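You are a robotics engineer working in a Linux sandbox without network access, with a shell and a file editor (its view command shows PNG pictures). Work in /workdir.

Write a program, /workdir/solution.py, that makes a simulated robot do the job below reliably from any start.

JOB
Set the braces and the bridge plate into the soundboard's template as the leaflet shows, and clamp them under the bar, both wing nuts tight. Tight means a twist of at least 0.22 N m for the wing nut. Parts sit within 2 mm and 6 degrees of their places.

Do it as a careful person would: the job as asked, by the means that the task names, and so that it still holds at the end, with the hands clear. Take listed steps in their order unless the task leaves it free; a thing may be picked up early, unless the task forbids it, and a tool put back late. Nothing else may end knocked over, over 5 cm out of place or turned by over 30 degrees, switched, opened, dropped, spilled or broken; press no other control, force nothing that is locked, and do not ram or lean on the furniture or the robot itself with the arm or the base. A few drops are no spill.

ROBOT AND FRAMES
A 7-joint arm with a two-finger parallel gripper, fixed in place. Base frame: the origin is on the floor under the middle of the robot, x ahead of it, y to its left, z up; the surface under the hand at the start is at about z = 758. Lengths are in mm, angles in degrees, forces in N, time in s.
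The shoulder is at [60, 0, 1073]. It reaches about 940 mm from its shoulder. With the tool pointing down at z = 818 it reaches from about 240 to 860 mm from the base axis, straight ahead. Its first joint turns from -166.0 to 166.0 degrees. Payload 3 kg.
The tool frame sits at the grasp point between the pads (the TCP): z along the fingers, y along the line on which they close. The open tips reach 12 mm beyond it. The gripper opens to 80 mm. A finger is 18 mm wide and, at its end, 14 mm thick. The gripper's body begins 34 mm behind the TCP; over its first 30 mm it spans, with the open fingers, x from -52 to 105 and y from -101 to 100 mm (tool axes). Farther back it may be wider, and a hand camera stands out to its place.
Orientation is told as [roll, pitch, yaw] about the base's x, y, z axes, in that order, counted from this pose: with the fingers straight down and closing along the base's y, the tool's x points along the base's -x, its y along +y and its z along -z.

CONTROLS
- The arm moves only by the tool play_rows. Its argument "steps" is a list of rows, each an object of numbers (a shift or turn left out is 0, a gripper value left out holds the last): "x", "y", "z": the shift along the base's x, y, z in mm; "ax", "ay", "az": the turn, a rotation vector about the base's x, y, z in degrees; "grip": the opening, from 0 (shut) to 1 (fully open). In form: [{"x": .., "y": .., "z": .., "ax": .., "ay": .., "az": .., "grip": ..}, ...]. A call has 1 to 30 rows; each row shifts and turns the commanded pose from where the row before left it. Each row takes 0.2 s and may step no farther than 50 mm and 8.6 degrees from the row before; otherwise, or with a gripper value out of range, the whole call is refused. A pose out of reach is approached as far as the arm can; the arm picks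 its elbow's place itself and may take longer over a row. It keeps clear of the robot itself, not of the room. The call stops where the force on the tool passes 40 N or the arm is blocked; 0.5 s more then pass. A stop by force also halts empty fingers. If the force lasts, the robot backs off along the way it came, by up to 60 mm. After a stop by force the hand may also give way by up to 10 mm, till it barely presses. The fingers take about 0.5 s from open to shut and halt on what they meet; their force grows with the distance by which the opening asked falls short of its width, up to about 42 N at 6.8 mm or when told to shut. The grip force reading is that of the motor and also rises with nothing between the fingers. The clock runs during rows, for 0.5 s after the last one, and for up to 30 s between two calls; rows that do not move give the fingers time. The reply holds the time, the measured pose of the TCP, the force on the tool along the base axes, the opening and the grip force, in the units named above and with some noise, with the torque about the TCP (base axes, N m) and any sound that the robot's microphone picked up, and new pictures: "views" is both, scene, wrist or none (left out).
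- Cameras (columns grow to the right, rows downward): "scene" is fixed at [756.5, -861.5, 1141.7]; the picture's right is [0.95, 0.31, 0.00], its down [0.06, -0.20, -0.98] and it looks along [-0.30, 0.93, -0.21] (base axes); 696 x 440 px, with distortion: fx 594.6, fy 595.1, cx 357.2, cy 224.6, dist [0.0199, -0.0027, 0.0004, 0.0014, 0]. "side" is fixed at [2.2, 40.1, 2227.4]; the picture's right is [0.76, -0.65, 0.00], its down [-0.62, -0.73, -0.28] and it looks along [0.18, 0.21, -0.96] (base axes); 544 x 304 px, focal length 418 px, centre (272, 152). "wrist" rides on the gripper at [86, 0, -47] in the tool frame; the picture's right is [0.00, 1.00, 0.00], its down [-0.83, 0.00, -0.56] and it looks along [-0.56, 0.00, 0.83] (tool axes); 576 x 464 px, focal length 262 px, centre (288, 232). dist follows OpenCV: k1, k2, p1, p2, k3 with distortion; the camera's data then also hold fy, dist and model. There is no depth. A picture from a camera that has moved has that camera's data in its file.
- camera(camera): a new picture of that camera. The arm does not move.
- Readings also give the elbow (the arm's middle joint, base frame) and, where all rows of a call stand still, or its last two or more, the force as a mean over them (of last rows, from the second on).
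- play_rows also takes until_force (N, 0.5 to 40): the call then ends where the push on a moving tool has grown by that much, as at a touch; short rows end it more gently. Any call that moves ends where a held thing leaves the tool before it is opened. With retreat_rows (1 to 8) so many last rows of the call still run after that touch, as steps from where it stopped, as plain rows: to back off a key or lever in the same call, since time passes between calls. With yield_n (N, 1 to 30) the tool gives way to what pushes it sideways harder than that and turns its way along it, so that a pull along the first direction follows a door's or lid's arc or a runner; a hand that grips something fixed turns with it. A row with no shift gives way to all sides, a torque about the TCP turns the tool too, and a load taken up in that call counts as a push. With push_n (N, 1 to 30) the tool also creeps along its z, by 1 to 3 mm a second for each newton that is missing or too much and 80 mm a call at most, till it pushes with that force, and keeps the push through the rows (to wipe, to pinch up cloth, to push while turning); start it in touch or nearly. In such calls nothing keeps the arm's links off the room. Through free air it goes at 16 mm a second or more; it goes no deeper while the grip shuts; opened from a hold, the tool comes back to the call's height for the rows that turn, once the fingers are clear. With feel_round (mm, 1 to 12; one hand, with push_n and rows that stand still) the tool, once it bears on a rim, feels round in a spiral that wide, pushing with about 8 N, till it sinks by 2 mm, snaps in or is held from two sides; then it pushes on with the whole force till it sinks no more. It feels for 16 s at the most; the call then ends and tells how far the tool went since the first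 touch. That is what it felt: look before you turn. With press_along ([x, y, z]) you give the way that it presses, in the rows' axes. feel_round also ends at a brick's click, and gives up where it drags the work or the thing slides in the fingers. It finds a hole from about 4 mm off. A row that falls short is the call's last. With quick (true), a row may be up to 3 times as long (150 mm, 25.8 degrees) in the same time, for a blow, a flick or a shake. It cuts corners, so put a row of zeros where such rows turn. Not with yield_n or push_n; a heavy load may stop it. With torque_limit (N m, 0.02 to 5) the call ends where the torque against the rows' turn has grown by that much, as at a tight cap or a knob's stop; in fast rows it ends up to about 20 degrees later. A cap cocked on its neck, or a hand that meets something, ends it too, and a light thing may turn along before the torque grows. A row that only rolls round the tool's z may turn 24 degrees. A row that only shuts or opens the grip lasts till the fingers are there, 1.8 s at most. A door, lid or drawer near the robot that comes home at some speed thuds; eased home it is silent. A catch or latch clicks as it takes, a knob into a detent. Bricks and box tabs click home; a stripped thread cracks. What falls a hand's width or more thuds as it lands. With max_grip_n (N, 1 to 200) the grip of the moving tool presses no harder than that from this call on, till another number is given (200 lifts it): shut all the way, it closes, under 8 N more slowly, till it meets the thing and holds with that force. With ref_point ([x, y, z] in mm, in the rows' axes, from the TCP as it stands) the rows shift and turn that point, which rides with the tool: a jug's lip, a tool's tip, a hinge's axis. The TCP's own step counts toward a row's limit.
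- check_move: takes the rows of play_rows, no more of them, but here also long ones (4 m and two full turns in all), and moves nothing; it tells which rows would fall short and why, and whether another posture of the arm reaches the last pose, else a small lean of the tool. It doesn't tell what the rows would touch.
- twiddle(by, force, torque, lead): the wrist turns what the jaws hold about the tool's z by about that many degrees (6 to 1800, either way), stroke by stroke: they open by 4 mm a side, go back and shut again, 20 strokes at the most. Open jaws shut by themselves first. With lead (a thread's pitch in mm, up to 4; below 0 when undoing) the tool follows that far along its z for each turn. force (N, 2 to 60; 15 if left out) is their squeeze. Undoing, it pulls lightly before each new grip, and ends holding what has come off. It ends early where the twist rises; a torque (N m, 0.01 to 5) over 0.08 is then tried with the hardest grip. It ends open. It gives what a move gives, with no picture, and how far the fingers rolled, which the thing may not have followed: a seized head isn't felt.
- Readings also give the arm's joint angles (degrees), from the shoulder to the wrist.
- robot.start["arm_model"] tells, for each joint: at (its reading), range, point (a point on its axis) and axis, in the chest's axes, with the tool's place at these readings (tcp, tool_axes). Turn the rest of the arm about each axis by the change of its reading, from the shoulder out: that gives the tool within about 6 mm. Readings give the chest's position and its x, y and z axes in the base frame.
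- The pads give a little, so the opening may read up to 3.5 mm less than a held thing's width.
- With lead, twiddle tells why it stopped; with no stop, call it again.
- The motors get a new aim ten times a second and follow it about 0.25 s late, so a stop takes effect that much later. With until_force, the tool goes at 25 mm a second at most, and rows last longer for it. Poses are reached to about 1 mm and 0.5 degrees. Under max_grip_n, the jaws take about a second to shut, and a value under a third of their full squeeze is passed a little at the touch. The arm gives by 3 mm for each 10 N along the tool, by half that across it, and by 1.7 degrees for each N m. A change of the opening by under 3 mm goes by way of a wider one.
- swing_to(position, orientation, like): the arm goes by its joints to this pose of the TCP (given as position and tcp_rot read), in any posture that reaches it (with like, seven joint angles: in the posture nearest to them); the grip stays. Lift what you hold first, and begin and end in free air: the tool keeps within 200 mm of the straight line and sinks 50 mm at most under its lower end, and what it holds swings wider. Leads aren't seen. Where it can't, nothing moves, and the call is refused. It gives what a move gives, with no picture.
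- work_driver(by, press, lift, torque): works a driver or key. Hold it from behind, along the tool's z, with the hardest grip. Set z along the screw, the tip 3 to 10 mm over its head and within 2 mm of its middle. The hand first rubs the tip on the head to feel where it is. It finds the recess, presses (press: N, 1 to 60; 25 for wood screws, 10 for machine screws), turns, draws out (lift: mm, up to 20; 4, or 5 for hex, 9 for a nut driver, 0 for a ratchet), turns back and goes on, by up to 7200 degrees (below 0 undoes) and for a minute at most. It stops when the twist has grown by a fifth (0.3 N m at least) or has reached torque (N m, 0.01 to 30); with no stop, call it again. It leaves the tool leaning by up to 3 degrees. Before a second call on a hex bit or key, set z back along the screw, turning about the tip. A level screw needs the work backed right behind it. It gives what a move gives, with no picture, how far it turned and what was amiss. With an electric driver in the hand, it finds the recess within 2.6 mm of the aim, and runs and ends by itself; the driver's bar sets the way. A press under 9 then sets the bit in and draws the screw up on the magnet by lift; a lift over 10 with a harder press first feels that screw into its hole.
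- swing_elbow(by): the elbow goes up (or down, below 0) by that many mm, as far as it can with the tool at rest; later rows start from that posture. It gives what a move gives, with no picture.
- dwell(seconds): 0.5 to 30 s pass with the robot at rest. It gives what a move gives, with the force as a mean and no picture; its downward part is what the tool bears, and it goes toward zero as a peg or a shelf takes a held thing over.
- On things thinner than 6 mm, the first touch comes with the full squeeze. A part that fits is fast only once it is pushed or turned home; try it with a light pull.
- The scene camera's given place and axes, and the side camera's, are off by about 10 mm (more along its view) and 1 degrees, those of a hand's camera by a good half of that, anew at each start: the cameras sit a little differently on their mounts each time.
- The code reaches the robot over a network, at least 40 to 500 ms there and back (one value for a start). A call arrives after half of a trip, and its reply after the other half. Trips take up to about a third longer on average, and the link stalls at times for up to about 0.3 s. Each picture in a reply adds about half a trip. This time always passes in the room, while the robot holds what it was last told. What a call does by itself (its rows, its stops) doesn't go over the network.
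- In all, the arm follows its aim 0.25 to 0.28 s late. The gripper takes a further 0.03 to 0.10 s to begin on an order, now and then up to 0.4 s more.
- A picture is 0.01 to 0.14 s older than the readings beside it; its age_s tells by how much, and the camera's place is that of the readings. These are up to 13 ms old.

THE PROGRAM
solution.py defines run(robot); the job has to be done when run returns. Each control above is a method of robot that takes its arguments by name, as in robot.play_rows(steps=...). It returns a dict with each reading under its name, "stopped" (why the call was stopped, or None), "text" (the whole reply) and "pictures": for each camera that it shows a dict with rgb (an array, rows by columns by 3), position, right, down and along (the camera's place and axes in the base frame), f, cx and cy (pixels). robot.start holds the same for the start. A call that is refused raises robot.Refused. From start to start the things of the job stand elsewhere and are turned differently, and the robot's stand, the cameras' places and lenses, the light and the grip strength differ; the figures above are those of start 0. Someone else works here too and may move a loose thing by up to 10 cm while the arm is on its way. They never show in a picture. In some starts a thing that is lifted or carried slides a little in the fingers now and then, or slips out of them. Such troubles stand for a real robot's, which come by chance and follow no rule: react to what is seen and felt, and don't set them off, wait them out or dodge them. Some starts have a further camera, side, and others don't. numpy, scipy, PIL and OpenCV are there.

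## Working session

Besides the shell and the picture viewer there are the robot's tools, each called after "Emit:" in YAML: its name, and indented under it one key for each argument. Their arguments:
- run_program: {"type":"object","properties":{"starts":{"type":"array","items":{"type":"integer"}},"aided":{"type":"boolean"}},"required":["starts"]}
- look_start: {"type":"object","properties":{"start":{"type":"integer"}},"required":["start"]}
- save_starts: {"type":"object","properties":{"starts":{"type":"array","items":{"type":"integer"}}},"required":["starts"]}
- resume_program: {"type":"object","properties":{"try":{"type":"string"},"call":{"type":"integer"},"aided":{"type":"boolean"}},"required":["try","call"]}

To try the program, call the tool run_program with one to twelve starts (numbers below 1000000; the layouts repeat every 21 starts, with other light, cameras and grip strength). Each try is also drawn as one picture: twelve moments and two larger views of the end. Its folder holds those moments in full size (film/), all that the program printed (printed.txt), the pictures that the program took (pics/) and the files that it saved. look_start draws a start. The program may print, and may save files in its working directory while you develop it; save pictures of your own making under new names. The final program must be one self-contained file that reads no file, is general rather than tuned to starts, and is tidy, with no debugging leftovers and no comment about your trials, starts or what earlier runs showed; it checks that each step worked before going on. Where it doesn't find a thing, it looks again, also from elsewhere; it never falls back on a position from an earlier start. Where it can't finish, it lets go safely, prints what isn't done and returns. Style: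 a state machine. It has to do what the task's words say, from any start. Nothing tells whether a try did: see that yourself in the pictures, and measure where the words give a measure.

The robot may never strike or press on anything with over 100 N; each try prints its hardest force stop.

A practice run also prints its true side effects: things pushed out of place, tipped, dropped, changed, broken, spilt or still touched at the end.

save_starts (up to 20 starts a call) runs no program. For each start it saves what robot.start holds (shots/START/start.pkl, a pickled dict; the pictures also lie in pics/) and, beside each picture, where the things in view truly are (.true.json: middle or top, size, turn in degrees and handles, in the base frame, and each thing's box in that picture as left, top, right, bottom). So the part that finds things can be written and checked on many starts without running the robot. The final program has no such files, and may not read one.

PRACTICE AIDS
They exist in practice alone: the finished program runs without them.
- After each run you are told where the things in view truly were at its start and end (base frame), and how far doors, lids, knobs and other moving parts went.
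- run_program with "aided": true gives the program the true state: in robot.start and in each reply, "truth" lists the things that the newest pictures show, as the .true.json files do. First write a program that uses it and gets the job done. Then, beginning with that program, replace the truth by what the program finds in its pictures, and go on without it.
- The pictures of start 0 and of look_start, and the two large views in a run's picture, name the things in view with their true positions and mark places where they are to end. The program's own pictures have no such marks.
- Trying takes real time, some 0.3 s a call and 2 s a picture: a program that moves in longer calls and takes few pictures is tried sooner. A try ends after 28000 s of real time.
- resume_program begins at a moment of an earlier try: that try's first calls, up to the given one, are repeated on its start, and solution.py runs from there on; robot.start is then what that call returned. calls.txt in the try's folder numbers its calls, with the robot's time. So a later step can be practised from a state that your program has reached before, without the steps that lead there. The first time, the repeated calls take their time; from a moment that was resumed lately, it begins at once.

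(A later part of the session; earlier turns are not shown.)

```bash
cd /workdir; cat dev/src/60_job.py
```

```text
# ---------------------------------------------------------------------------- the job

# Poses of the hand: x, y, z, heading, pitch.
CALIBRATION_POSES = [(0, -40, 250, 90, 15), (-30, -20, 170, 170, 10), (40, 0, 140, 90, 28),
                     (40, -70, 130, 90, -10), (100, -20, 170, 10, 10)]
SURVEY_POSES = [(250, -170, 250, 90, 12), (460, -170, 250, 80, 12), (450, 60, 250, 70, 12),
                (260, 70, 250, 80, 12), (-240, -150, 250, 90, 12), (-400, -150, 250, 105, 12),
                (-330, 40, 250, 110, 12)]
BOARD_POSES = [(-110, -50, 170, 90, 18), (0, 40, 170, 90, 18), (110, -50, 170, 90, 18),
               (0, -170, 170, 90, 12)]
SEARCH_SHIFTS = [(0, 0, 0, 0, 0), (50, 40, -40, -25, 5), (-50, 40, -40, 25, 5)]
NOTCH_TRIALS = (0, 0, 0.5, -0.5, 0, 1, -1, 0.5, -0.5, 1.5, -1.5, 0, 2, -2, 1, -1, 2.7, -2.7)
PARKING_POSE = (0, -60, 330, 90, 0)
LOOKING_GAP = 70.0
TURNING_GAP = 50.0
MAX_MISSES = 2
MAX_SETBACKS = 10
MAX_ROUNDS = 16
MAX_STROKES = 20
NUT_SEAT = BLOCK_TOP + CLAMP.height
TIGHT = 0.4
LIGHT_GRIP, FULL_GRIP = 7, 200


def seats_for(kind, seat):
    """The poses in which a part fits its seat."""
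    yaws = range(0, 360, 30) if kind is NUT else (0,) if kind.mark or kind is PLATE else (0, 180)
    return [seat @ pose(yaw=yaw) for yaw in yaws]


def offset_from(thing, seat):
    """How far the ends and the top of a part are from a seat at most, along x, y and z."""
    kind = thing.kind
    points = [(-kind.length / 2, 0, 0), (kind.length / 2, 0, 0), (0, 0, kind.height)]
    return np.abs(apply(thing.pose, points) - apply(seat, points)).max(0)


def is_seated(thing, seat):
    kind = thing.kind
    if kind is NUT or kind.toppled_from:
        return False
    return min(offset_from(thing, way).max() for way in seats_for(kind, seat)) < (3 if kind is CLAMP else 1.8)


def shows_seated(thing, views):
    """Whether some views show a part in the seat that it is meant to have."""
    seen, support = fit_in_seat(thing.kind, thing.pose, views)
    return support > 0.45 and is_seated(seen, thing.pose)


def approach_height(kind):
    """How high above its seat a part is clear of what it has to go into."""
    return {BLUE: 23, CLAMP: STUD_TOP - BLOCK_TOP + 8}.get(kind, 10)


class Job:
    """A state machine. Each state is a method that does its work and returns the next state."""

    def __init__(self, robot):
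        self.arm = Arm(robot)
        self.steps = [*SLOTS, (CLAMP, CLAMP_SEAT), *((NUT, pose(x, 0, STUD_TOP)) for x in STUD_X)]
        self.slack_nuts = []    # the nuts on the studs that have yet to be found tight
        self.bench = None
        self.views = []
        self.part = self.grasp = self.slide = None
        self.hold = None        # the tool's pose in the frame of the part that it holds
        self.trail = []         # poses round which the part in work is to be looked for
        self.sources = {}       # for each kind, where a part of it was lifted from
        self.in_doubt = False   # whether the parts in the slots need a look
        self.suspects = []      # those of them that did not look seated
        self.misses = 0         # how often the part could not be gripped where it now lies
        self.setbacks = self.rounds = self.surveys = 0

    def run(self):
        state = self.find_board
        while state:
            try:
                state = state()
            except Exception as trouble:    # whatever has gone wrong, the hand has to be cleared
                print(f'{state.__name__}: {trouble}')
                self.setbacks += 1
                if state == self.finish:
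                    break
                state = self.recover if self.setbacks <= MAX_SETBACKS else self.finish
        undone = [kind.name for kind, _ in self.steps] + ['tightening a wing nut'] * len(self.slack_nuts)
        if undone:
            print('Not done:', ', '.join(undone))

    # ------------------------------------------------------------------------ helpers

    @property
    def held(self):
        return Thing(self.part.kind, self.arm.tool @ inv(self.hold))

    def travel(self, goal, gap=None):
        """Takes the hand to a pose, gently if it holds something."""
        arm = self.arm
        hand = np.r_[BODY_POINTS, finger_points(round(arm.gap)), finger_points(gap or 0)]
        if self.bench is None:
            path = arc(arm.aim, goal, arm.shoulder)
        elif self.hold is None:
            path = plan_route(arm.aim, goal, self.bench.room(), arm.shoulder, hand, 45)
        else:
            load = Thing(self.part.kind, inv(self.hold)).underside
            path = plan_route(arm.aim, goal, self.bench.room(), arm.shoulder, np.r_[hand, load], 20)
            self.trail += [tool @ inv(self.hold) for tool in path]
        arm.follow(path, [gap])
        arm.raise_elbow()

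    def look_from(self, poses):
        views = []
        for tool in poses:
            self.travel(drawn_in(tool, self.arm.shoulder, self.bench and self.bench.room()), FULL_GAP)
            views.append(self.arm.look())
        return views

    def look_round(self, place, span, sides=(-55, 55)):
        """Views from above of a stretch of some length along a pose's x axis."""
        yaw = bearing(place[:3, 0])
        heading = min((yaw, yaw + 180), key=lambda heading: abs(
            wrist_turn(hand_pose(*place[:3, 3], heading), self.arm.shoulder)))
        return self.look_from([pose(*place[:3, 3], heading) @
                               hand_pose(15 - 0.2 * span + 40 * (side == 0), side, 60 + 0.3 * span, 0)
                               for side in sides])

    def hover(self, hold):
        """Comes above a way to touch the part, and makes sure that the part is still there."""
        tool, room, fingers = self.part.stance @ hold, self.bench.room(), finger_points(LOOKING_GAP)
        height = next((h for h in (50, 65) if room.admits(raised(tool, h), fingers, 5)), 80)
        self.trail = [self.part.pose]
        self.travel(raised(tool, height), LOOKING_GAP)
        view = self.arm.look()
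        slack = (0, 1, 0, 0, 0, 1) if self.part.kind is CLAMP else (1.5, 1.5, 0, 0, 0, 2)
        seen, support = fit(self.part, [view], slack, (6, 3, 1.5))
        if self.part.kind is NUT:
            wings = wing_contrasts(seen.pose, [view])
            support *= wings[[-1, 0, 1]].max() > 0.65 * wings.max()
        if support < 0.15 / (1 if self.part.kind is NUT else 1 + self.setbacks):
            raise Trouble(f'the {self.part.kind.name} is not where it was')
        self.part.pose = seen.pose
        self.surveys = 0
        return seen.stance @ hold

    def come_near(self, tool, gap):
        """Sets the opening, and comes down to just above all that lies round the fingers' goal."""
        arm = self.arm
        above = raised(tool, 6 - self.bench.room().headroom(apply(tool, finger_points(gap)), 8))
        arm.set_gap(gap)
        arm.follow([*line(arm.aim, above, 20), above])
        arm.correct(above, 0.7)

    def come_down(self, tool, gap):
        self.come_near(tool, gap)
        self.arm.lower(tool[2, 3], 5, 5)
        if self.arm.tool[2, 3] > tool[2, 3] + 3:
            raise Trouble('something is in the way of the fingers')
        self.arm.correct(tool, 0.9)

    def check_grip(self):
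        if not -3.6 < self.arm.gap - self.grasp.width < (4 if self.grasp.aside else 1.5):
            raise Trouble(f'the {self.part.kind.name} is not between the fingers')

    def let_go(self):
        self.trail, self.hold = [self.held.pose], None
        self.arm.set_gap(self.grasp.width + 2 * RELEASE_SLACK)
        self.arm.rise(40)

    def step_done(self, thing):
        self.bench.seated.append(thing)
        self.steps.pop(0)
        self.trail = []
        self.misses = self.setbacks = self.rounds = 0

    def candidates(self):
        """The loose things that the next step can use."""
        return [thing for thing in self.bench.loose if thing.kind in postures(self.steps[0][0])]

    # ------------------------------------------------------------------------ looking

    def find_board(self):
        arm = self.arm
        azimuth = bearing(arm.tool[:3, 3] - arm.shoulder)
        board = spot_board(arm.first_view) if not self.setbacks else None
        for radius, turn in product((420, 540), (0, 35, -35, 70, -70, 105, -105)):
            if board is not None:
                break
            place = arm.shoulder + apply(pose(yaw=azimuth + turn), (radius, 0, 0))
            self.travel(hand_pose(*place, azimuth + turn, 10))
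            board = spot_board(arm.look())
        if board is None:
            raise Trouble('the template is not seen')
        arm.adopt(board, arm.stated_mount)
        return self.calibrate

    def calibrate(self):
        self.views = self.look_from([hand_pose(*numbers) for numbers in CALIBRATION_POSES])
        self.arm.adopt(*calibrate(self.views, self.arm.board))
        return self.survey

    def survey(self):
        """Looks over the whole bench, each time from other places."""
        shift = SEARCH_SHIFTS[self.surveys % len(SEARCH_SHIFTS)]
        poses = SURVEY_POSES + (BOARD_POSES if self.bench else [])
        views = self.views + self.look_from([hand_pose(*np.add(numbers, shift)) for numbers in poses])
        self.views = []
        self.surveys += 1
        self.bench = self.bench or Bench(views)
        wanted = [kind for kind, _ in self.steps]
        self.bench.update(views, wanted)
        if len(self.candidates()) == wanted.count(wanted[0]):
            return self.choose
        seated = Thing(*self.steps[0])
        near = views_of(seated, views)
        found = [(seated, 1)] if seated.kind is not NUT and near and shows_seated(seated, near) else []
        for trail in filter(None, [self.trail, *self.bench.leads()]):
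            near = near_views(views, np.mean([place[:3, 3] for place in trail], axis=0))
            if len(near) > 1:
                found.append(trace(wanted[0], trail, near, self.bench.terrain()))
        found = [(thing, support) for thing, support in found if not self.bench.has_seated(thing)]
        if not found:
            return self.choose
        self.part = max(found, key=lambda pair: pair[1])[0]
        self.trail = [self.part.pose]
        return self.search

    def search(self):
        """Looks closely round the trail for the next step's part."""
        kind, seat = self.steps[0]
        points = np.array([place[:3, 3] for place in self.trail])
        middle = pose(*points.mean(0)[:2], min(points[:, 2].min(), 30), bearing(self.trail[-1][:3, 0]))
        span = min(kind.length + norm(np.ptp(points[:, :2], axis=0)) + 30, 330)
        views = self.look_round(middle, span, (-70, 0, 70))
        self.bench.loose = [thing for thing in self.bench.loose if thing is not self.part]
        terrain = self.bench.terrain()
        thing, support = trace(kind, self.trail, views, terrain)
        if kind is not NUT and norm((middle - seat)[:2, 3]) < 60:
            in_seat, its_support = fit_in_seat(kind, seat, views)
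            if its_support > support - 0.05 and can_rest(in_seat, terrain):
                thing, support = in_seat, its_support
        found = support > (0.3 if kind is NUT else 0.45)
        if found:
            self.bench.add(thing)
        return self.choose if found or self.surveys else self.survey

    def choose(self):
        """Picks the part for the next step, and the way to get hold of it."""
        self.rounds += 1
        if self.rounds > MAX_ROUNDS or not self.steps + self.slack_nuts:
            return self.finish
        self.arm.unwind(hand_pose(*PARKING_POSE))
        if self.slack_nuts:
            return self.run_nut_down
        kind, seat = self.steps[0]
        seats, shoulder = seats_for(kind, seat), self.arm.shoulder
        rooms = {thing: self.bench.room(thing) for thing in self.candidates()}
        for thing in rooms:
            if is_seated(thing, seat):
                self.bench.loose.remove(thing)
                self.step_done(Thing(kind, seat))
                return self.choose
        if self.suspects:
            return self.reopen
        if not rooms:
            print(f'The {kind.name} is not found.')
            return self.survey if self.surveys < len(SEARCH_SHIFTS) else self.finish
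        if self.in_doubt:
            return self.inspect
        goals = {thing: goals_for(thing, seats, room, shoulder) for thing, room in rooms.items()}
        grasps = {thing: plan_grasp(thing, goals[thing], room, shoulder) for thing, room in rooms.items()}
        self.part = min(grasps, key=lambda thing: (
            thing.pose[2, 3] < 5, grasps[thing].cost if grasps[thing] else np.inf))
        self.grasp = grasps[self.part]
        if self.grasp and self.grasp.cost < EASY + max(5 - 3 * self.setbacks, 0) and self.misses < MAX_MISSES:
            return self.take
        return self.make_room(goals[self.part], rooms[self.part])

    def make_room(self, goals, room):
        """Without an easy grasp, a part that has fallen is rather lifted aside, any other slid."""
        part, shoulder, floor = self.part, self.arm.shoulder, self.bench.floor(self.part)
        has_fallen = part.pose[2, 3] > BOARD_TOP - 2 or part.kind.toppled_from
        stopovers = [place for place in clearings(part.kind, room)
                     if plan_grasp(Thing(part.kind, place), goals, room, shoulder, EASY)]

        def ease(moved):
            grasp = (plan_grasp(moved, goals, room, shoulder, EASY) or
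                     has_fallen and plan_detour(moved, stopovers, room, shoulder, EASY))
            return grasp and EASY - grasp.cost

        def remoteness(thing):
            place = thing.pose[:2, 3]
            return norm(place - shoulder[:2]) - sample(room.elbowroom, place[None] - MAP_ORIGIN)[0]

        limit = self.grasp.cost if self.grasp else np.inf
        self.grasp = plan_detour(part, stopovers, room, shoulder, limit) or self.grasp
        if self.grasp and has_fallen and self.misses < MAX_MISSES:
            return self.take
        self.slide = plan_slide(part, room, floor, shoulder, ease, bold=not self.grasp or self.setbacks > 0)
        if not self.slide and self.grasp:
            return self.take
        for gain in (45, 15):
            self.slide = self.slide or plan_slide(part, room, floor, shoulder, lambda moved: max(
                remoteness(part) - remoteness(moved) - gain, 0))
        if not self.slide:
            raise Trouble(f'the hand has no room at the {part.kind.name}')
        return self.slide_clear

    def inspect(self):
        """Looks over the parts in the slots. Once the bar is on, all but the finger braces lie under it."""
        views = self.look_from([hand_pose(*numbers) for numbers in BOARD_POSES])
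        bar_is_on = self.steps[0][0] is NUT
        self.suspects = [thing for thing in self.bench.seated
                         if (thing.kind is FINGER or not bar_is_on) and not shows_seated(thing, views)]
        self.in_doubt = False
        return self.choose

    def reopen(self):
        """Goes back to the step of a part that may have left its slot."""
        self.part = self.suspects.pop()
        self.bench.seated.remove(self.part)
        self.steps.insert(0, (self.part.kind, self.part.pose))
        self.trail = [self.part.pose]
        return self.search

    # ------------------------------------------------------------------------ handling

    def slide_clear(self):
        """Slides a part that the fingers cannot get round into the open."""
        arm, part = self.arm, self.part
        slide, shift, goal = self.slide
        tool = self.hover(slide.hold)
        self.misses = 0
        self.trail += line(part.pose, goal, 5)
        if slide.play:
            self.come_down(tool, slide.gap)
            start = arm.aim
            arm.play(line(start, shift @ start, 5), until_force=8)
            arm.follow(line(arm.aim, start, 3)[:1])
        elif slide.pinch:
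            self.come_down(tool, slide.gap)
            arm.grip(LIGHT_GRIP)
            arm.play(line(arm.aim, raised(shift @ arm.aim, 1), 5), until_force=8)
            arm.set_gap(slide.gap)
        else:
            self.come_near(tool, slide.gap)
            if not arm.lower(tool[2, 3] - 4, 2) or arm.tool[2, 3] > tool[2, 3] + 3:
                raise Trouble(f'the top of the {part.kind.name} is not felt')
            arm.press([arm.aim] * 4, 7)
            top = arm.aim
            for stage in line(top, shift @ top, 16):
                arm.press(line(arm.aim, raised(stage, arm.aim[2, 3] - top[2, 3]), 4), 7)
                if arm.tool[2, 3] < top[2, 3] - 3:
                    break
        arm.rise(30)
        return self.search

    def take(self):
        arm, part, grasp = self.arm, self.part, self.grasp
        self.in_doubt |= part.pose[2, 3] > BOARD_TOP + 1
        tool = self.hover(grasp.askew @ grasp.hold)
        self.misses += 1
        self.come_down(tool, grasp.gap)
        if part.kind.tilt:
            arm.lower(arm.tool[2, 3] - 4, 3, 0.7)
        arm.grip(LIGHT_GRIP if part.kind.tilt else FULL_GRIP)
        self.check_grip()
        offset = step_between(grasp.hold, inv(part.stance @ grasp.askew) @ arm.tool)
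        self.hold = pose(offset[0], 0, offset[2]) @ grasp.hold
        self.bench.loose.remove(part)
        hangs_at_crossing = part.kind is BLUE and offset_from(part, grasp.seat)[:2].max() < 8
        if not hangs_at_crossing:
            self.sources[part.kind] = part.stance
            arm.rise(12)
            self.check_grip()
        self.misses = 0
        return self.press_home if hangs_at_crossing else self.carry

    def carry(self):
        kind = self.part.kind
        if kind is NUT and not self.grasp.aside:
            stud = self.steps[0][1][:3, 3]
            turn = self.stroke_end(stud) + 180 - heading_and_lean(self.hold)[0]
            self.grasp.seat = pose(*stud, turn)
            for place in way_round_board(self.held.pose[:2, 3], stud):
                turn = bearing(place - self.arm.shoulder[:2]) + 45 - heading_and_lean(self.hold)[0]
                self.travel(pose(*place, 22, turn) @ self.hold)
        self.travel(raised(self.grasp.seat @ self.hold, approach_height(kind)))
        if self.grasp.aside:
            return self.put_aside
        return {PLATE: self.ease_in, BLUE: self.cross, NUT: self.start_nut}.get(kind, self.seat)

    def line_up(self, attempt):
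        """Brings the held part just above its seat. Returns the tool's pose for the seated part."""
        arm, height = self.arm, approach_height(self.part.kind)
        if attempt:
            arm.rise(self.grasp.seat[2, 3] + height - self.held.pose[2, 3])
        self.check_grip()
        goal = self.grasp.seat @ self.hold
        above = raised(goal, height - 3)
        arm.follow([*line(arm.aim, above, 10), above])
        arm.correct(above, 0.5)
        return goal

    def put_aside(self):
        """Lets go of a part in the open, or where a toppled one tips back onto its foot."""
        kind, place = self.part.kind, self.grasp.seat
        self.arm.lower(self.line_up(0)[2, 3] - 14, 3)
        self.arm.rise(1)
        self.let_go()
        if place[2, 3] == BOARD_TOP:
            self.trail = [landing(kind, place).pose]
        return self.search

    def push_in(self, slack):
        """Lowers the held part and feels round wherever it bears on a rim. Tells whether it is down."""
        arm, goal = self.arm, self.grasp.seat @ self.hold
        home = goal[2, 3]
        for _ in range(4):
            arm.lower(home - 3, 3)
            before = arm.tool[2, 3]
            if before > home + 1:
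                arm.press([arm.aim] * 2, 8, feel_round=4 if self.part.kind is CLAMP else 3)
            if norm((arm.tool - goal)[:2, 3]) > 5:
                break
            if arm.tool[2, 3] < home + slack:
                return True
            if arm.tool[2, 3] > before - 1.5:
                break
        return False

    def seat(self):
        for attempt in range(3):
            self.line_up(attempt)
            if self.push_in(1 + 0.5 * attempt):
                return self.check_seated
        self.in_doubt = True
        raise Trouble(f'the {self.part.kind.name} does not go into its place')

    def ease_in(self):
        """Leads the plate round a small spiral under a light push.

        It is so thin that the fingertips meet the template before its sinking can be felt.
        They are lifted just clear of it, so as not to catch on a slot when they open.
        """
        arm, goal = self.arm, self.line_up(0)
        arm.lower(goal[2, 3] - 2, 2, 1)
        middle = raised(goal, arm.aim[2, 3] - goal[2, 3])
        spiral = [apply(pose(yaw=900 * share), (1.8 * share, 0, 0)) for share in np.linspace(0, 1, 27) ** 0.6]
        arm.press([*(pose(*point) @ middle for point in spiral), middle, middle], 4)
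        clear = arm.tool[2, 3] + 0.35
        for lift in (1.6, 0.6, 0.6):
            if arm.tool[2, 3] < clear:
                arm.rise(lift)
        return self.check_seated

    def cross(self):
        """Meshes the notches of the cross braces, one direction after the other.

        Dragged across its width, the red brace would roll over. So the blue one is set down beside
        the red one's notch until its own takes hold, and only then slid along the red one.
        """
        arm, seat, home = self.arm, self.grasp.seat, self.line_up(0)[2, 3]
        for along in NOTCH_TRIALS:
            above = seat @ pose(along, 3, RED.height + 2) @ self.hold
            arm.rise(above[2, 3] - arm.tool[2, 3])
            arm.correct(above, 0.4)
            arm.lower(home + 4, 2, 1)
            if arm.tool[2, 3] < home + NOTCH_DEPTH + 3:
                break
        else:
            self.in_doubt = True
            raise Trouble('the notches of the cross braces do not mesh')
        for sweep in (-2.6, 2):
            if arm.tool[2, 3] < home + 1.5:
                break
            beside = (inv(seat) @ self.held.pose)[1, 3]
            past, centred = (pose(*seat[:3, 1] * (across - beside)) @ arm.aim for across in (sweep, 0))
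            arm.press([arm.aim, *line(arm.aim, past, 0.6), past, past, *line(past, centred, 0.6)], 4)
        self.push_in(1)
        return self.check_seated

    def press_home(self):
        """Seats the blue brace from where it hangs at the crossing."""
        arm, goal = self.arm, self.grasp.seat @ self.hold
        for _ in range(2):
            arm.play(line(arm.aim, raised(goal, arm.tool[2, 3] - goal[2, 3]), 1.5), until_force=5)
            if self.push_in(1.5):
                return self.check_seated
        self.in_doubt = True
        raise Trouble(f'the {BLUE.name} does not go into its place')

    def check_seated(self):
        self.let_go()
        self.in_doubt |= self.steps[1][0] is CLAMP
        self.part = Thing(self.part.kind, self.grasp.seat)
        self.bench.loose.append(self.part)
        views = self.look_round(self.part.pose, min(self.part.kind.length, 230))
        return self.choose if shows_seated(self.part, views) else self.search

    # ------------------------------------------------------------------------ the nuts

    def stroke_end(self, stud):
        """The heading at which a clockwise stroke of the wrist ends."""
        return bearing(stud - self.arm.shoulder) - 45

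    def start_nut(self):
        """Sets the nut on its stud and turns it under a light push until the thread takes it."""
        arm, axis = self.arm, self.grasp.seat[:2, 3]
        for attempt in range(3):
            goal = self.line_up(attempt)
            arm.lower(goal[2, 3] - 7, 3)
            if attempt:
                arm.press([arm.aim] * 2, 5, feel_round=2)
            arm.press(screw(arm.aim, axis, 180, 0, 8), 4)
            if arm.tool[2, 3] < goal[2, 3] - 3.5:
                nut = Thing(NUT, pose(*axis, self.held.pose[2, 3], bearing(self.held.pose[:3, 0])))
                arm.set_gap(TURNING_GAP)
                self.hold = None
                self.step_done(nut)
                self.slack_nuts = [thing for thing in self.bench.seated[::-1] if thing.kind is NUT]
                return self.run_nut_down
            arm.rise(approach_height(NUT))
            arm.follow(screw(arm.aim, axis, -180, 0, 8))
        raise Trouble('the wing nut does not go onto its stud')

    def run_nut_down(self):
        """Half a turn at a time, with the fingers on the hub, until the nut is tight."""
        arm, nut = self.arm, self.slack_nuts[0]
        axis, last = nut.pose[:2, 3], self.stroke_end(nut.pose[:3, 3])

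        def tool_at(turn):
            return hand_pose(*axis, NUT_SEAT + TIP + 4, last + turn)

        def turn_left():
            return (heading_and_lean(arm.aim)[0] - last + 60) % 360 - 60

        if norm(arm.tool[:2, 3] - axis) > 15 or arm.tool[2, 3] > STUD_TOP + 30:
            self.travel(raised(tool_at(90), 40), TURNING_GAP)
            arm.lower(tool_at(90)[2, 3], 5, 5)
        arm.follow(line(arm.aim, tool_at(turn_left()), 5))
        arm.correct(tool_at(turn_left()), 0.5)
        for _ in range(MAX_STROKES):
            turn = (bearing(nut.pose[:3, 0]) - last - 30) % 180 + 30
            arm.follow(screw(arm.aim, axis, turn_left() - turn, arm.aim[2, 3] - tool_at(0)[2, 3], 22.5))
            arm.play([arm.aim], [0])
            if arm.gap < NUT.width - 4:
                self.bench.seated.remove(nut)
                self.slack_nuts = []
                self.steps.insert(0, (NUT, pose(*axis, STUD_TOP)))
                self.trail = [nut.pose]
                raise Trouble('the wing nut has come off its stud')
            pace = 22.5 if nut.pose[2, 3] > NUT_SEAT + 2.5 else 9
            tight = (arm.play(screw(arm.aim, axis, turn, turn * THREAD_PITCH / 360, pace), torque_limit=0.2)
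                     and self.tighten(axis, turn_left() + 15))
            z = nut.pose[2, 3] - (turn - turn_left()) * THREAD_PITCH / 360
            nut.pose = pose(*axis, max(z, NUT_SEAT), last + turn_left())
            arm.set_gap(TURNING_GAP)
            if tight and z < NUT_SEAT + 4:
                arm.rise(45)
                self.slack_nuts.pop(0)
                return self.choose
            if tight:
                break
        raise Trouble('the wing nut does not get tight on the bar')

    def tighten(self, axis, angle):
        """Turns on in small steps, by an angle at most. Tells whether the nut is tight."""
        arm = self.arm
        for tool in screw(arm.aim, axis, max(angle, 3), 0, 3):
            if arm.reading['torque'][2] > TIGHT - 0.05 and arm.twist() > TIGHT:
                return True
            arm.follow([tool])
        return False

    # ------------------------------------------------------------------------ trouble and end

    def clear_hand(self):
        """Sets what the hand holds down where it came from, and lifts the empty hand."""
        arm = self.arm
        if self.hold is not None and arm.gap > self.grasp.width - 3.6:
            kind, room = self.part.kind, self.bench.room()
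            ways = [place @ self.hold for place in (self.sources[kind], *clearings(kind, room))]
            back = next((tool for tool in ways if within_reach(tool, arm.shoulder) and
                         room.admits(tool, finger_points(self.grasp.gap), 1)), ways[0])
            self.travel(raised(back, 15))
            arm.lower(back[2, 3] - 4, 3)
            self.let_go()
        elif self.hold is not None:
            self.trail = last_stretch(self.trail, self.held.pose)
        elif arm.gap > 1:
            arm.set_gap(arm.gap + 2 * RELEASE_SLACK)
        self.hold = None
        arm.rise(max(130 - arm.tool[2, 3], 0) if self.bench else 0)

    def recover(self):
        had_part = self.hold is not None
        self.clear_hand()
        if self.bench is None:
            self.arm.adopt(np.eye(4), self.arm.stated_mount)
            return self.find_board
        self.arm.unwind(hand_pose(*PARKING_POSE))
        if self.slack_nuts:
            return self.run_nut_down
        near_first = self.steps[0][0] is NUT
        return self.search if self.trail and (had_part or self.setbacks % 2 == near_first) else self.survey

    def finish(self):
        try:
            self.clear_hand()
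        except Trouble:
            self.arm.lower(TIP, 3, 5)
            self.arm.set_gap(self.arm.gap + 2 * RELEASE_SLACK)
            self.hold = None
        if self.bench:
            self.travel(hand_pose(*PARKING_POSE), FULL_GAP)


def run(robot):
    Job(robot).run()
```

```bash
cd /workdir; cat dev/src/40_plan.py
```

```text
# ---------------------------------------------------------------------------- planning

WORK_AREA = (620.0, 350.0)
CLUTTER_HEIGHT = 30.0
MAX_STRETCH = 708.0
MAX_WRIST_TURN = 140.0
MIN_WRIST_BEND = -14.0
UPPER_ARM, FOREARM = 327.0, 393.0
RELEASE_SLACK = 2.5
OVERHANG = 1.5
EASY = 12               # the cost under which a grasp needs no preparing
# The gripper's body, the box on its one side, the camera on its other, and the wrist.
BODY_POINTS = np.concatenate([
    *(lattice((-x, x), (-y, y), (z, z), 8)
      for x, y, z in ((19, 96, -34), (23, 102, -43), (27, 102, -65), (32, 102, -100))),
    lattice((-53, -28), (-19, 19), (-84, -43), 9),
    *(lattice((x, x), (-19, 19), (z, z), 8) for x, z in (
        (40, -78), (55, -70), (68, -60), (78, -53), (88, -46), (98, -56), (108, -68), (92, -86))),
    *(at_height(circle(58, 12), z) for z in (-110, -180, -260))])


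@cache
def finger_points(gap):
    """Points on the fingers: across their tips and some sections, and along their edges."""
    points = []
    for z, inner, outer, half in FINGER_LEVELS[:3]:
        points.append(lattice((-half, half), (gap / 2 + inner, gap / 2 + outer), (z, z), 2.5))
    points.append(lattice((-10, 10), (gap / 2 + 2, gap / 2 + 22), (-16, -16), 4))
    points = np.concatenate(points)
    edges = [np.linspace(*np.split(block, 2), 8).reshape(-1, 3) for block in finger_blocks(gap)]
    return np.concatenate([points, points * (1, -1, 1), *edges])


def within_reach(tool, shoulder):
    return (stretch(tool, shoulder) < MAX_STRETCH and norm((tool[:3, 3] - shoulder)[:2]) > 230 and
            abs(wrist_turn(tool, shoulder)) < MAX_WRIST_TURN and wrist_place(tool, shoulder)[2] > 115 and
            wrist_bend(tool, shoulder) > MIN_WRIST_BEND)


def strain(tool, shoulder):
    """A cost for poses near the limits of the arm."""
    return (max(stretch(tool, shoulder) - 660, 0) / 6 +
            max(abs(wrist_turn(tool, shoulder)) - 110, 0) / 10)


class Bench:
    """What is known to stand where."""

    def __init__(self, views):
        free = carve(views, 0)[0]
        wall, front = np.argmax(free.sum(0) > 60), np.argmax(free.sum(1) > 200)
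        right, back = (WORK_AREA - MAP_ORIGIN).astype(int)
        leaflet = find_leaflet(free)
        self.surface = np.zeros(MAP_SHAPE, bool)
        self.surface[front + 3:, wall + 3:] = True
        stand = apply(leaflet, lattice((-212, 212), (0, 200), (0, 0), 500))
        self.surface &= ~footprint([FIXTURE[0].corners, stand], 2)
        self.region = self.surface.copy()
        self.region[back:] = self.region[:, right:] = False
        self.fixed = np.zeros(MAP_SHAPE, np.float32)
        self.fixed[:, :wall] = 2000
        for depth in range(0, 140, 3):
            step = apply(leaflet, lattice((-214, 214), (depth, 200), (0, 0), 500))
            self.fixed[footprint([step])] = (depth + 3) / LEAFLET_SLOPE
        for solid in FIXTURE:
            self.fixed[footprint([solid.corners])] = solid.corners[:, 2].max()
        for polygon, height in ((TEMPLATE, TEMPLATE_TOP), (SOUND_HOLE, BOARD_TOP)):
            cv2.fillPoly(self.fixed, [np.round(polygon - MAP_ORIGIN).astype(np.int32)], height)
        self.loose, self.seated, self.rests = [], [], []
        self.clutter = np.zeros(MAP_SHAPE, bool)

    def update(self, views, wanted):
        """Replaces the loose things by those that the views show."""
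        self.loose = find_things(views, wanted, self.region)
        for thing in self.loose:
            if thing.kind is PLATE and thing.pose[2, 3] > REST.height / 2:
                self.rests = [Thing(REST, raised(thing.pose, -REST.height))]
        known = footprint([c for thing in self.loose + self.rests for c in thing.corners], 9)
        self.clutter = grown(grown(carve(views, 3)[1] & self.surface & ~known, -2), 3)

    def add(self, thing):
        self.loose.append(thing)
        self.clutter &= ~footprint(thing.corners, 16)

    def has_seated(self, thing):
        """Whether a thing that is seen is one of those that are already in their seats."""
        return any(thing.kind in postures(other.kind) and norm((thing.pose - other.pose)[:2, 3]) < 12
                   for other in self.seated)

    def leads(self):
        """Trails for a part that is missing: through unknown things, and all over the board."""
        count, _, stats, centres = cv2.connectedComponentsWithStats(np.uint8(self.clutter & self.region))
        yaws = range(0, 180, 10)
        trails = [[pose(*centres[i] + MAP_ORIGIN, 0, yaw) for yaw in yaws]
                  for i in range(1, count) if stats[i, 4] > 150]
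        return trails + [[pose(*point, yaw) for point in lattice((x, x + 100), (y, y + 120), (24, 24), 25)
                          for yaw in yaws] for x in (-230, -110, 10, 130) for y in (-130, 10)]

    def floor(self, thing):
        """The map of where a thing may be slid to."""
        level = self.surface if thing.pose[2, 3] < 5 else self.fixed == TEMPLATE_TOP
        return level | footprint(thing.corners, 4)

    def terrain(self, without=None):
        """The heights of all that is known."""
        heights = self.fixed.copy()
        for thing in self.loose + self.seated + self.rests:
            for solid, corners in zip(thing.kind.solids, thing.corners) if thing is not without else ():
                cells = footprint([corners])
                places = at_height(np.argwhere(cells)[:, ::-1] + MAP_ORIGIN, 0)
                tops = [(apply(thing.pose, face[0]) - places) @ normal / normal[2] for face, normal
                        in zip(solid.faces, solid.normals @ thing.pose[:3, :3].T) if normal[2] > 0.5]
                heights[cells] = np.maximum(heights[cells], np.min(tops, axis=0))
        return heights

    def room(self, without=None):
        return Room(np.maximum(self.terrain(without), np.float32(CLUTTER_HEIGHT) * self.clutter))


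class Room:
    """A height map for keeping the hand clear."""

    def __init__(self, heights):
        self.heights, self.padded = heights, {}

    def headroom(self, points, margin):
        """How high the lowest of some points is above what lies within a margin of it."""
        if margin not in self.padded:
            kernel = cv2.getStructuringElement(cv2.MORPH_ELLIPSE, (2 * margin + 1,) * 2)
            self.padded[margin] = cv2.dilate(self.heights, kernel)
        return np.min(points[:, 2] - sample(self.padded[margin], points[:, :2] - MAP_ORIGIN))

    @cached_property
    def elbowroom(self):
        """The map of the distance to the wall or the leaflet, as far as it matters to the hand."""
        return np.minimum(cv2.distanceTransform(np.uint8(self.heights <= STUD_TOP), cv2.DIST_L2, 5), 130)

    def admits(self, tool, fingers, margin):
        return (self.headroom(apply(tool, fingers), margin) > 0.3 and
                self.headroom(apply(tool, BODY_POINTS), margin + 2) > 2)


def wrist_turn(tool, shoulder):
    """How far the wrist is turned from the middle of its range."""
    return wrap(heading_and_lean(tool)[0] - bearing(tool[:3, 3] - shoulder) - 45)


def wrist_place(tool, shoulder):
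    """Where the wrist is when the arm holds this pose with the least stretch."""
    behind = tool[:3, 3] - 207 * tool[:3, 2]
    inward = shoulder - behind
    inward -= inward @ tool[:3, 2] * tool[:3, 2]
    return behind + 88 * inward / norm(inward)


def stretch(tool, shoulder):
    return norm(wrist_place(tool, shoulder) - shoulder)


def wrist_bend(tool, shoulder):
    """The angle by which the tool points below the line from the elbow to the wrist."""
    chord = wrist_place(tool, shoulder) - shoulder
    cosines = np.array([chord @ tool[:3, 2], (chord @ chord + FOREARM ** 2 - UPPER_ARM ** 2) / 2 / FOREARM])
    to_tool, to_forearm = np.degrees(np.arccos(np.clip(cosines / norm(chord), -1, 1)))
    return to_tool - to_forearm


def drawn_in(tool, shoulder, room=None):
    """A pose for looking, moved toward the robot until it is within reach and clear."""
    for _ in range(30):
        if stretch(tool, shoulder) < MAX_STRETCH - 3 and (
                room is None or room.admits(tool, finger_points(FULL_GAP), 10)):
            break
        back = (shoulder - tool[:3, 3])[:2]
        tool = pose(*back / norm(back) * 10, 3) @ tool
    return tool


def line(start, goal, pace=45.0):
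    """A straight path with at most that many mm from pose to pose."""
    step = step_between(start, goal)
    count = int(max(norm(step[:3]) / pace, norm(step[3:]) / 8)) + 1
    return [stepped(start, step * k / count) for k in range(1, count + 1)]


def screw(start, axis, angle, sink, pace):
    """A clockwise turn about a vertical axis, with at most that many degrees from pose to pose."""
    count = int(np.ceil(abs(angle) / pace))
    return [pose(*axis, -sink * k / count, -angle * k / count) @ pose(*-axis) @ start
            for k in range(1, count + 1)]


def arc(start, goal, shoulder, inward=0.0, pace=45.0):
    """A path that swings round the shoulder and keeps the wrist within its range."""
    def polar(tool):
        offset = tool[:3, 3] - shoulder
        return np.r_[norm(offset[:2]), bearing(offset), offset[2], wrist_turn(tool, shoulder),
                     heading_and_lean(tool)[1]]

    def cartesian(share):
        radius, azimuth, z, turn, *lean = first + share * change
        radius -= inward * np.sin(np.pi * share)
        place = shoulder + apply(pose(z=z, yaw=azimuth), (radius, 0, 0))
        return stepped(hand_pose(*place, azimuth + turn + 45), np.r_[0, 0, 0, lean])

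    first, change = polar(start), polar(goal) - polar(start)
    change[1] = wrap(change[1])
    sweep = np.radians(change[1]) * max(first[0], first[0] + change[0])
    length = norm([abs(change[0]) + np.pi * inward, sweep, change[2]])
    turn = np.hypot(change[1] + change[3], norm(change[4:]))
    count = int(max(length, 6 * turn) / pace) + 1
    return [cartesian(k / count) for k in range(1, count + 1)]


def plan_route(start, goal, room, shoulder, points, pace):
    """The lowest clear way up, across and down for some points of the tool frame."""
    high = max(start[2, 3], goal[2, 3])
    options = product((0, 12, 25, 40, 60, 90, 130, 180, 240), (0, 60, 130, 200))
    for lift, inward in sorted(options, key=lambda option: option[0] + option[1] / 2):
        ends = [raised(end, max(min(high, 80) + lift - end[2, 3], 0)) for end in (start, goal)]
        fine = arc(*ends, shoulder, inward, 12)
        margin = [min(10, 1 + min(k, len(fine) - 1 - k)) for k in range(len(fine))]
        if all(norm((tool[:3, 3] - shoulder)[:2]) > 220 and room.headroom(apply(tool, points), m) > 7
               for tool, m in zip(fine, margin)):
            return (line(start, ends[0], pace) + [ends[0]] + arc(*ends, shoulder, inward, pace) +
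                    [ends[1]] + line(ends[1], goal, pace))
    raise Trouble('no clear way is found')


def way_round_board(start, stud):
    """Places over the level bench by which a nut gets to a stud; a fall does least harm there."""
    side = np.sign(stud[0])
    if norm(start, np.inf) < 225 and abs(start[1]) < 142:
        return []
    front = [(x, -185) for x in side * np.array([-265, 0, 265]) if side * x > side * start[0]]
    return np.array([*front * bool(side * start[0] < 225 and (start[1] < 142 or side * start[0] < 0)),
                     (side * 265, 0)])


def last_stretch(trail, end):
    """The poses of a trail that led up to a pose on it. A fall is noticed about that late."""
    distances = np.array([norm(step_between(place, end)) for place in trail])
    return [place for place, distance in zip(trail[:distances.argmin()], distances) if distance < 110] + [end]


# The tool's pose in a part's frame, and what lies between the pads there. The hand may come askew by
# some turn, with an excess of opening; the part then turns to the pads as they close.
Hold = namedtuple('Hold', 'tool width cost askew excess', defaults=[np.eye(4), 0])


@dataclass
class Grasp:
    """A hold, the opening to come with, and where the part goes: to its seat, or aside first."""
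    hold: np.ndarray
    askew: np.ndarray
    width: float
    gap: float
    seat: np.ndarray
    cost: float
    aside: bool = False


def end_holds(kind):
    """Ways to grip a toppled nut or finger brace by its ends, with the lowest corners of the pads.

    The hand leans toward the part's top, so that leaning the other way turns the part upright.
    """
    ways = []
    for lean, way in product(range(0, 49, 4), (1, -1)):
        tool = hand_pose(0, 0, 0.5, 90 - 90 * way, way * lean) @ pose(way * PAD_HALF_WIDTH, 0, -TIP)
        if kind.tilt:
            corner = pose(np.interp(lean, (0, 16, 48), (13, 7.5, 5.5)))
            ways.append(Hold(corner @ tool, kind.width, lean / 16))
        elif lean >= 32:
            corner = pose(0, 5.5 - kind.width / 2, kind.height - BRACE_END, 90)
            ways.append(Hold(corner @ tool, kind.length, (48 - lean) / 8))
    return sorted(ways, key=lambda way: way.cost)


def holds_at(places, tips):
    """Holds at some places (x, y, skew, width, height, cost), with the fingertips at some heights."""
    ways = []
    for place, tip, way, pitch in product(places, tips, (1, -1), range(-40, 41, 8)):
        x, y, skew, width, height, cost = place
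        slant = abs(np.sin(np.radians(pitch)))
        depth = height - tip - 0.5 * PAD_HALF_WIDTH * slant
        if depth >= 2.8:
            tool = hand_pose(x, y, tip + PAD_HALF_WIDTH * slant, 90 - 90 * way + skew, pitch) @ pose(z=-TIP)
            ways.append(Hold(tool, width, cost + abs(pitch) / 4 + max(8 - depth, 0)))
    return sorted(ways, key=lambda way: way.cost)


def offsets(limit):
    return np.arange(-(limit // 5), limit // 5 + 1) * 5


@cache
def holds(kind):
    """Ways to grip a part across its width so that its pose in the hand is known, the best first."""
    if kind.toppled_from in (NUT, FINGER):
        return end_holds(kind)
    limit, tips, skews = kind.length / 2 - 12, (5.5, 10.5), (0,)
    if kind is NUT:
        limit, tips, skews = 0, (2,), (0, -14, 14, -28, 28)
    elif kind is PLATE:
        limit, tips = 10, (2,)
    elif kind is CLAMP:
        limit = 45
    elif kind.toppled_from:
        limit, tips = kind.length / 2 - taper(kind.length) - 4, (2,)
    # Gripped far from its notch, the blue brace pivots in the fingers and jams at the crossing.
    best_x, weight = {CLAMP: (0, 0.3), BLUE: (10, 0.2)}.get(kind, (0, 0.06))
    return holds_at([(x, 0, skew, kind.width, kind.top(abs(x) + 5), abs(x - best_x) * weight + abs(skew) / 7)
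                     for x, skew in product(offsets(limit), skews)
                     if not (kind.mark and abs(x - NOTCH_X) < 12)], tips)


def askew_holds(kind, hold):
    """Ways to come to a hold with the hand leaning toward one finger or, on a short part, also turned."""
    tips = (hold.tool @ pose(z=TIP))[:3, 3]
    depth = kind.top(tips[0]) - tips[2]
    overlap = min(depth, kind.height)
    middle = pose(*tips[:2], kind.top(tips[0]) - overlap / 2)
    ways = []
    for roll, skew in product((0, -9, 9, -18, 18), (0, -15, 15, -30, 30) if kind is FINGER else (0,)):
        rise, slant = np.abs(np.tan(np.radians([roll, skew])))
        if (roll or skew) and depth - rise * hold.width / 2 > 3.5:
            ways.append(Hold(hold.tool, hold.width, hold.cost + 4 + abs(roll) / 2 + abs(skew) / 5,
                             middle @ pose(yaw=skew, roll=roll) @ inv(middle),
                             rise * overlap + slant * (2 * PAD_HALF_WIDTH + 4)))
    return ways


@cache
def rough_holds(kind):
    """Ways to get a part out of a tight or far place: high up, where it tapers, by its ends or askew."""
    if kind is PLATE:
        ways = holds_at([(x, 0, 0, kind.width, kind.height, 0) for x in offsets(25)], (2, -1, -4, -7))
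    elif kind.colour == 'spruce':
        standing = kind.toppled_from or kind
        width_at = (lambda x: kind.width) if kind.width == standing.width else standing.top
        places = [(x, (width_at(abs(x) - 5) - kind.width) / 2, 0, width_at(abs(x) - 5), kind.top(abs(x) + 5),
                   abs(x) / 30) for x in offsets(kind.length / 2 - 8)]
        if kind.length < FULL_GAP:
            end = kind.length / 2
            places.append((0, (width_at(end) - kind.width) / 2, 90, kind.length, kind.top(end), 1))
        ways = holds_at(places, (2, 4.5, 7, 10))
    else:
        return holds(kind)
    if not kind.toppled_from:
        ways += [way for hold in ways if hold.width == kind.width for way in askew_holds(kind, hold)]
    return sorted(ways, key=lambda way: way.cost)


def plan_grasp(thing, seats, room, shoulder, limit=np.inf, ways=holds):
    """The best grasp under a cost that suits both where a part lies and one of its seats."""
    kind, stance, best = thing.kind, thing.stance, None
    margins = {5: 0, 3: 2, 2: 6, 1: 14}
    roll = abs(thing.pose[2, 1]) if abs(thing.pose[2, 1]) > 0.1 and kind.colour != 'steel' else 0
    bulge, sag = kind.height * roll, kind.width / 2 * roll
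    for hold, width, cost, askew, excess in ways(kind):
        if cost >= limit:
            break
        gaps = {margin: round(width + excess + bulge) + 2 * margin + 2 for margin in margins}
        headroom = room.headroom(apply(stance @ askew @ hold, finger_points(gaps[1])), 1)
        lift = np.clip(0.5 + sag - headroom, 0, 2)
        hold, cost = raised(hold, lift - sag), cost + 2 * lift
        tool = stance @ askew @ hold
        if not (room.admits(tool, finger_points(gaps[1]), 1) and within_reach(tool, shoulder)):
            continue
        margin = next(m for m in margins if room.admits(tool, finger_points(gaps[m]), m))
        cost += margins[margin] + strain(tool, shoulder)
        for seat in seats:
            if cost >= limit:
                break
            there = raised(seat @ hold, 2 if kind is PLATE else 0)
            fingers = finger_points(round(width) + 2 * RELEASE_SLACK)
            spare = next((m for m in margins if room.admits(there, fingers, m)), None)
            if spare and within_reach(there, shoulder):
                total = cost + margins[spare] / 2 + strain(there, shoulder)
                if total < limit:
                    best = Grasp(hold, askew, width, gaps[margin], seat, total, bool(kind.toppled_from))
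                    limit = total
    return best


def clearings(kind, room):
    """Poses in which a part lies free on the bench or on the tail of the template.

    The fingertips may reach below the plate, so its poses are some way up.
    """
    if kind is PLATE:
        return [pose(-120, 0, TEMPLATE_TOP + 8, yaw) for yaw in (-90, -60, -120, 90, 60, 120)]
    places = [*product((-320, 320, -400, 400), (-40, -90, -140), (0,), (0, 180, 90, 270)),
              *product((-160,), (0,), (TEMPLATE_TOP,), (90, 270))]
    things = [Thing(kind, pose(*place)) for place in places]
    return [thing.pose for thing in things
            if thing.underside[:, 1].min() > -190 and room.headroom(thing.underside, 20) > -1]


def plan_detour(thing, stopovers, room, shoulder, limit=np.inf):
    """A grasp under a cost by which a part is only moved to a stopover, to be gripped anew."""
    grasp = plan_grasp(thing, stopovers, room, shoulder, limit - EASY / 2, rough_holds)
    return grasp and replace(grasp, cost=grasp.cost + EASY / 2, aside=True)


def landing(kind, ledge):
    """The brace on its foot, as it comes down from a ledge."""
    return Thing(kind.toppled_from, ledge @ pose(0, -9, -BOARD_TOP))


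def ledges(kind, seats, room, shoulder):
    """Poses in which a toppled brace juts out over the board's edge, its foot outward.

    Let go there, it tips off and makes a quarter turn on its way down to the bench.
    """
    length, width = BOARD_SIZE
    ways = [pose(yaw=yaw) @ pose(x, -across / 2 - OVERHANG, BOARD_TOP)
            for yaw, (along, across) in zip(range(0, 360, 90), [(length, width), (width, length)] * 2)
            for x in np.linspace(15 - along / 2, along / 2 - 15, 7)]
    strip = lattice((-kind.length / 2 - 5, kind.length / 2 + 5), (-25, -4), (1 - BOARD_TOP,) * 2, 4)
    clear = [way for way in ways if room.headroom(apply(way, strip), 3) > 0 and
             room.headroom(Thing(kind, way).underside, 3) > -1]
    return [way for way in clear if plan_grasp(landing(kind, way), seats, room, shoulder, EASY)] or clear


def footings(thing, room, shoulder):
    """Poses in which a toppled nut or finger brace is turned back up, on an end of the board.

    There the hand can lean far. A nut rights itself if it is let go nearly upright.
    """
    kind = thing.kind
    if kind.toppled_from is FINGER:
        turn = raised(set_down(kind.solids, pose(roll=90)), 11)
        return [pose(side * (220 - kind.height), y, BOARD_TOP, 90 * side) @ turn
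                for side in (-1, 1) for y in (-80, 80)]
    for tilt in (5, 15, 25):
        turn = set_down(kind.solids, pose(pitch=tilt - kind.tilt))
        ways = [pose(side * 193, y, BOARD_TOP, 90 + 90 * side + yaw) @ turn
                for side in (-1, 1) for y in (-90, 90) for yaw in (-30, 0, 30)]
        if plan_grasp(thing, ways, room, shoulder, EASY):
            break
    return ways


def goals_for(thing, seats, room, shoulder):
    """Where a part goes next: to its seat, or first to where it gets back on its foot."""
    if thing.kind.toppled_from in (NUT, FINGER):
        return footings(thing, room, shoulder)
    return ledges(thing.kind, seats, room, shoulder) if thing.kind.toppled_from else seats


@dataclass
class Slide:
    """A way to slide a part: the fingers pinch it, press on its top, or rake it along from one side.

    It holds the tool's first pose and the directions to go in, both in the part's frame. A rake
    goes some way (the play) before the part has turned to it (by the skew) and moves along.
    """
    hold: np.ndarray
    gap: float
    angles: tuple
    play: float = 0.0
    skew: float = 0.0
    may_topple: bool = False
    pinch: bool = False


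def pinches():
    """Ways to drag a nut by the ends of both wings, or by the faces of one."""
    ends = [(hand_pose(0, y, 10, heading + skew), 46)
            for y, skew in ((0, 0), (0, -14), (0, 14), (-4, 0), (4, 0)) for heading in (90, -90)]
    faces = [(hand_pose(x, 0, 8, heading), 12) for x in (-20, 20) for heading in (0, 180)]
    leans = sorted(product((0, -12, 12, -24, 24, -36, 36), (0, -9, 9, -18, 18)),
                   key=lambda lean: abs(lean[0]) + 3 * abs(lean[1]))
    return [Slide(tips @ pose(0, 0, 0, 0, *lean) @ pose(z=-TIP), gap, tuple(range(0, 360, 15)), pinch=True)
            for lean in leans for tips, gap in ends * (not lean[1]) + faces]


@cache
def rakes(kind):
    """Ways to push on a part's flank with the sides of both fingers, the best first.

    A tall part tilts until it lies against fingers that lean over it.
    """
    gap = float(np.clip(kind.length - 46, 4, 70))
    ways = []
    for x, side, skew, way, lean in product(
            (0, -gap / 3, gap / 3), (90, -90), (0, -12, 12, -24, 24), (1, -1), range(0, 33, 8)):
        play = (6 + (gap / 2 + 14 + abs(x)) * abs(np.tan(np.radians(skew))) +
                (kind.height - 2) * np.tan(np.radians(lean)))
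        tool = (pose(yaw=skew) @ pose(x, yaw=side) @
                hand_pose(1 - play - kind.width / 2, 0, 2.5, 90 - 90 * way, way * lean) @
                pose(way * PAD_HALF_WIDTH, 0, -TIP))
        topples = np.tan(np.radians(lean)) > 0.65 * kind.width / kind.height
        ways.append((abs(x) / 4 + lean + abs(skew), Slide(tool, gap, (side + skew,), play, skew, topples)))
    return [slide for _, slide in sorted(ways, key=lambda way: way[0])]


@cache
def presses(kind):
    """Ways to press on a part with the fingertips, the best first.

    A tall part tips over unless it goes mostly along its length.
    """
    angles = tuple(angle for angle in np.arange(28) * 90 / 7
                   if abs(np.sin(np.radians(angle))) <= 0.9 * kind.width / kind.height)
    flat = max(kind.length / 2 - taper(kind.length) - 10, 0)
    brink = flat and flat + 14
    leans = [(0, 0), *((pitch, 0) for pitch in (-10, 10, -20, 20, -30, 30)),
             *((0, roll) for roll in (-8, 8, -16, 16))]
    ways = []
    for x, y, heading, (pitch, roll) in product(
            {0, -flat, flat, -brink, brink}, (0, -4, 4, -8, 8), range(0, 360, 30), leans):
        if not (y and (pitch or roll)):
            lowest = pose(8 * np.sign(pitch), 12 * np.sign(roll), -TIP)
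            tool = hand_pose(x, y, kind.height, heading, pitch, roll) @ lowest
            ways.append((abs(x) / 20 + abs(y) / 2 + abs(pitch) / 2 + abs(roll), Slide(tool, 0, angles)))
    return [slide for _, slide in sorted(ways, key=lambda way: way[0])]


def plan_slide(thing, room, floor, shoulder, merit, bold=True):
    """A short slide over the floor (a map) to a place that has some merit, or None.

    Returns the slide, the tool's shift and the part's new pose. A bold one may topple the part.
    """
    def shift(angle, distance):
        return pose(*apply(pose(yaw=bearing(thing.pose[:3, 0]) + angle), (distance, 0, 0)))

    def admitted(slide, angle=0, distance=0):
        tools = (shift(angle, d) @ stance @ slide.hold for d in np.arange(distance, -10, -10).clip(0))
        return all(within_reach(tool, shoulder) and room.admits(tool, finger_points(slide.gap), margin)
                   for tool in tools)

    stance, every = thing.stance, rakes(thing.kind)
    safe = [slide for slide in every if not slide.may_topple]
    square = [slide for slide in safe if not slide.skew]
    from_above = pinches() if thing.kind is NUT else presses(thing.kind)
    for slides, margin in [(square, 3), (safe, 3), (from_above, 3)] + bold * [(every, 3), (from_above, 1)]:
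        slides = [slide for slide in slides if admitted(slide)]
        ways = {(angle, slide.skew) for slide in slides for angle in slide.angles}
        for distance in range(15, 140, 10):
            found = []
            for angle, skew in sorted(ways):
                moved = Thing(thing.kind, shift(angle, distance) @ stance @ pose(yaw=skew))
                points = moved.underside
                if (room.headroom(points, min(distance // 10, 3)) < -4 or
                        not sample(floor, points[:, :2] - MAP_ORIGIN).all()):
                    ways.remove((angle, skew))
                    continue
                slide = next((slide for slide in slides if angle in slide.angles and
                              admitted(slide, angle, distance + slide.play)), None)
                value = slide and merit(moved)
                if value:
                    found.append((value, slide, shift(angle, distance + slide.play), moved.pose))
            if found:
                return max(found, key=lambda way: way[0])[1:]
    return None
```

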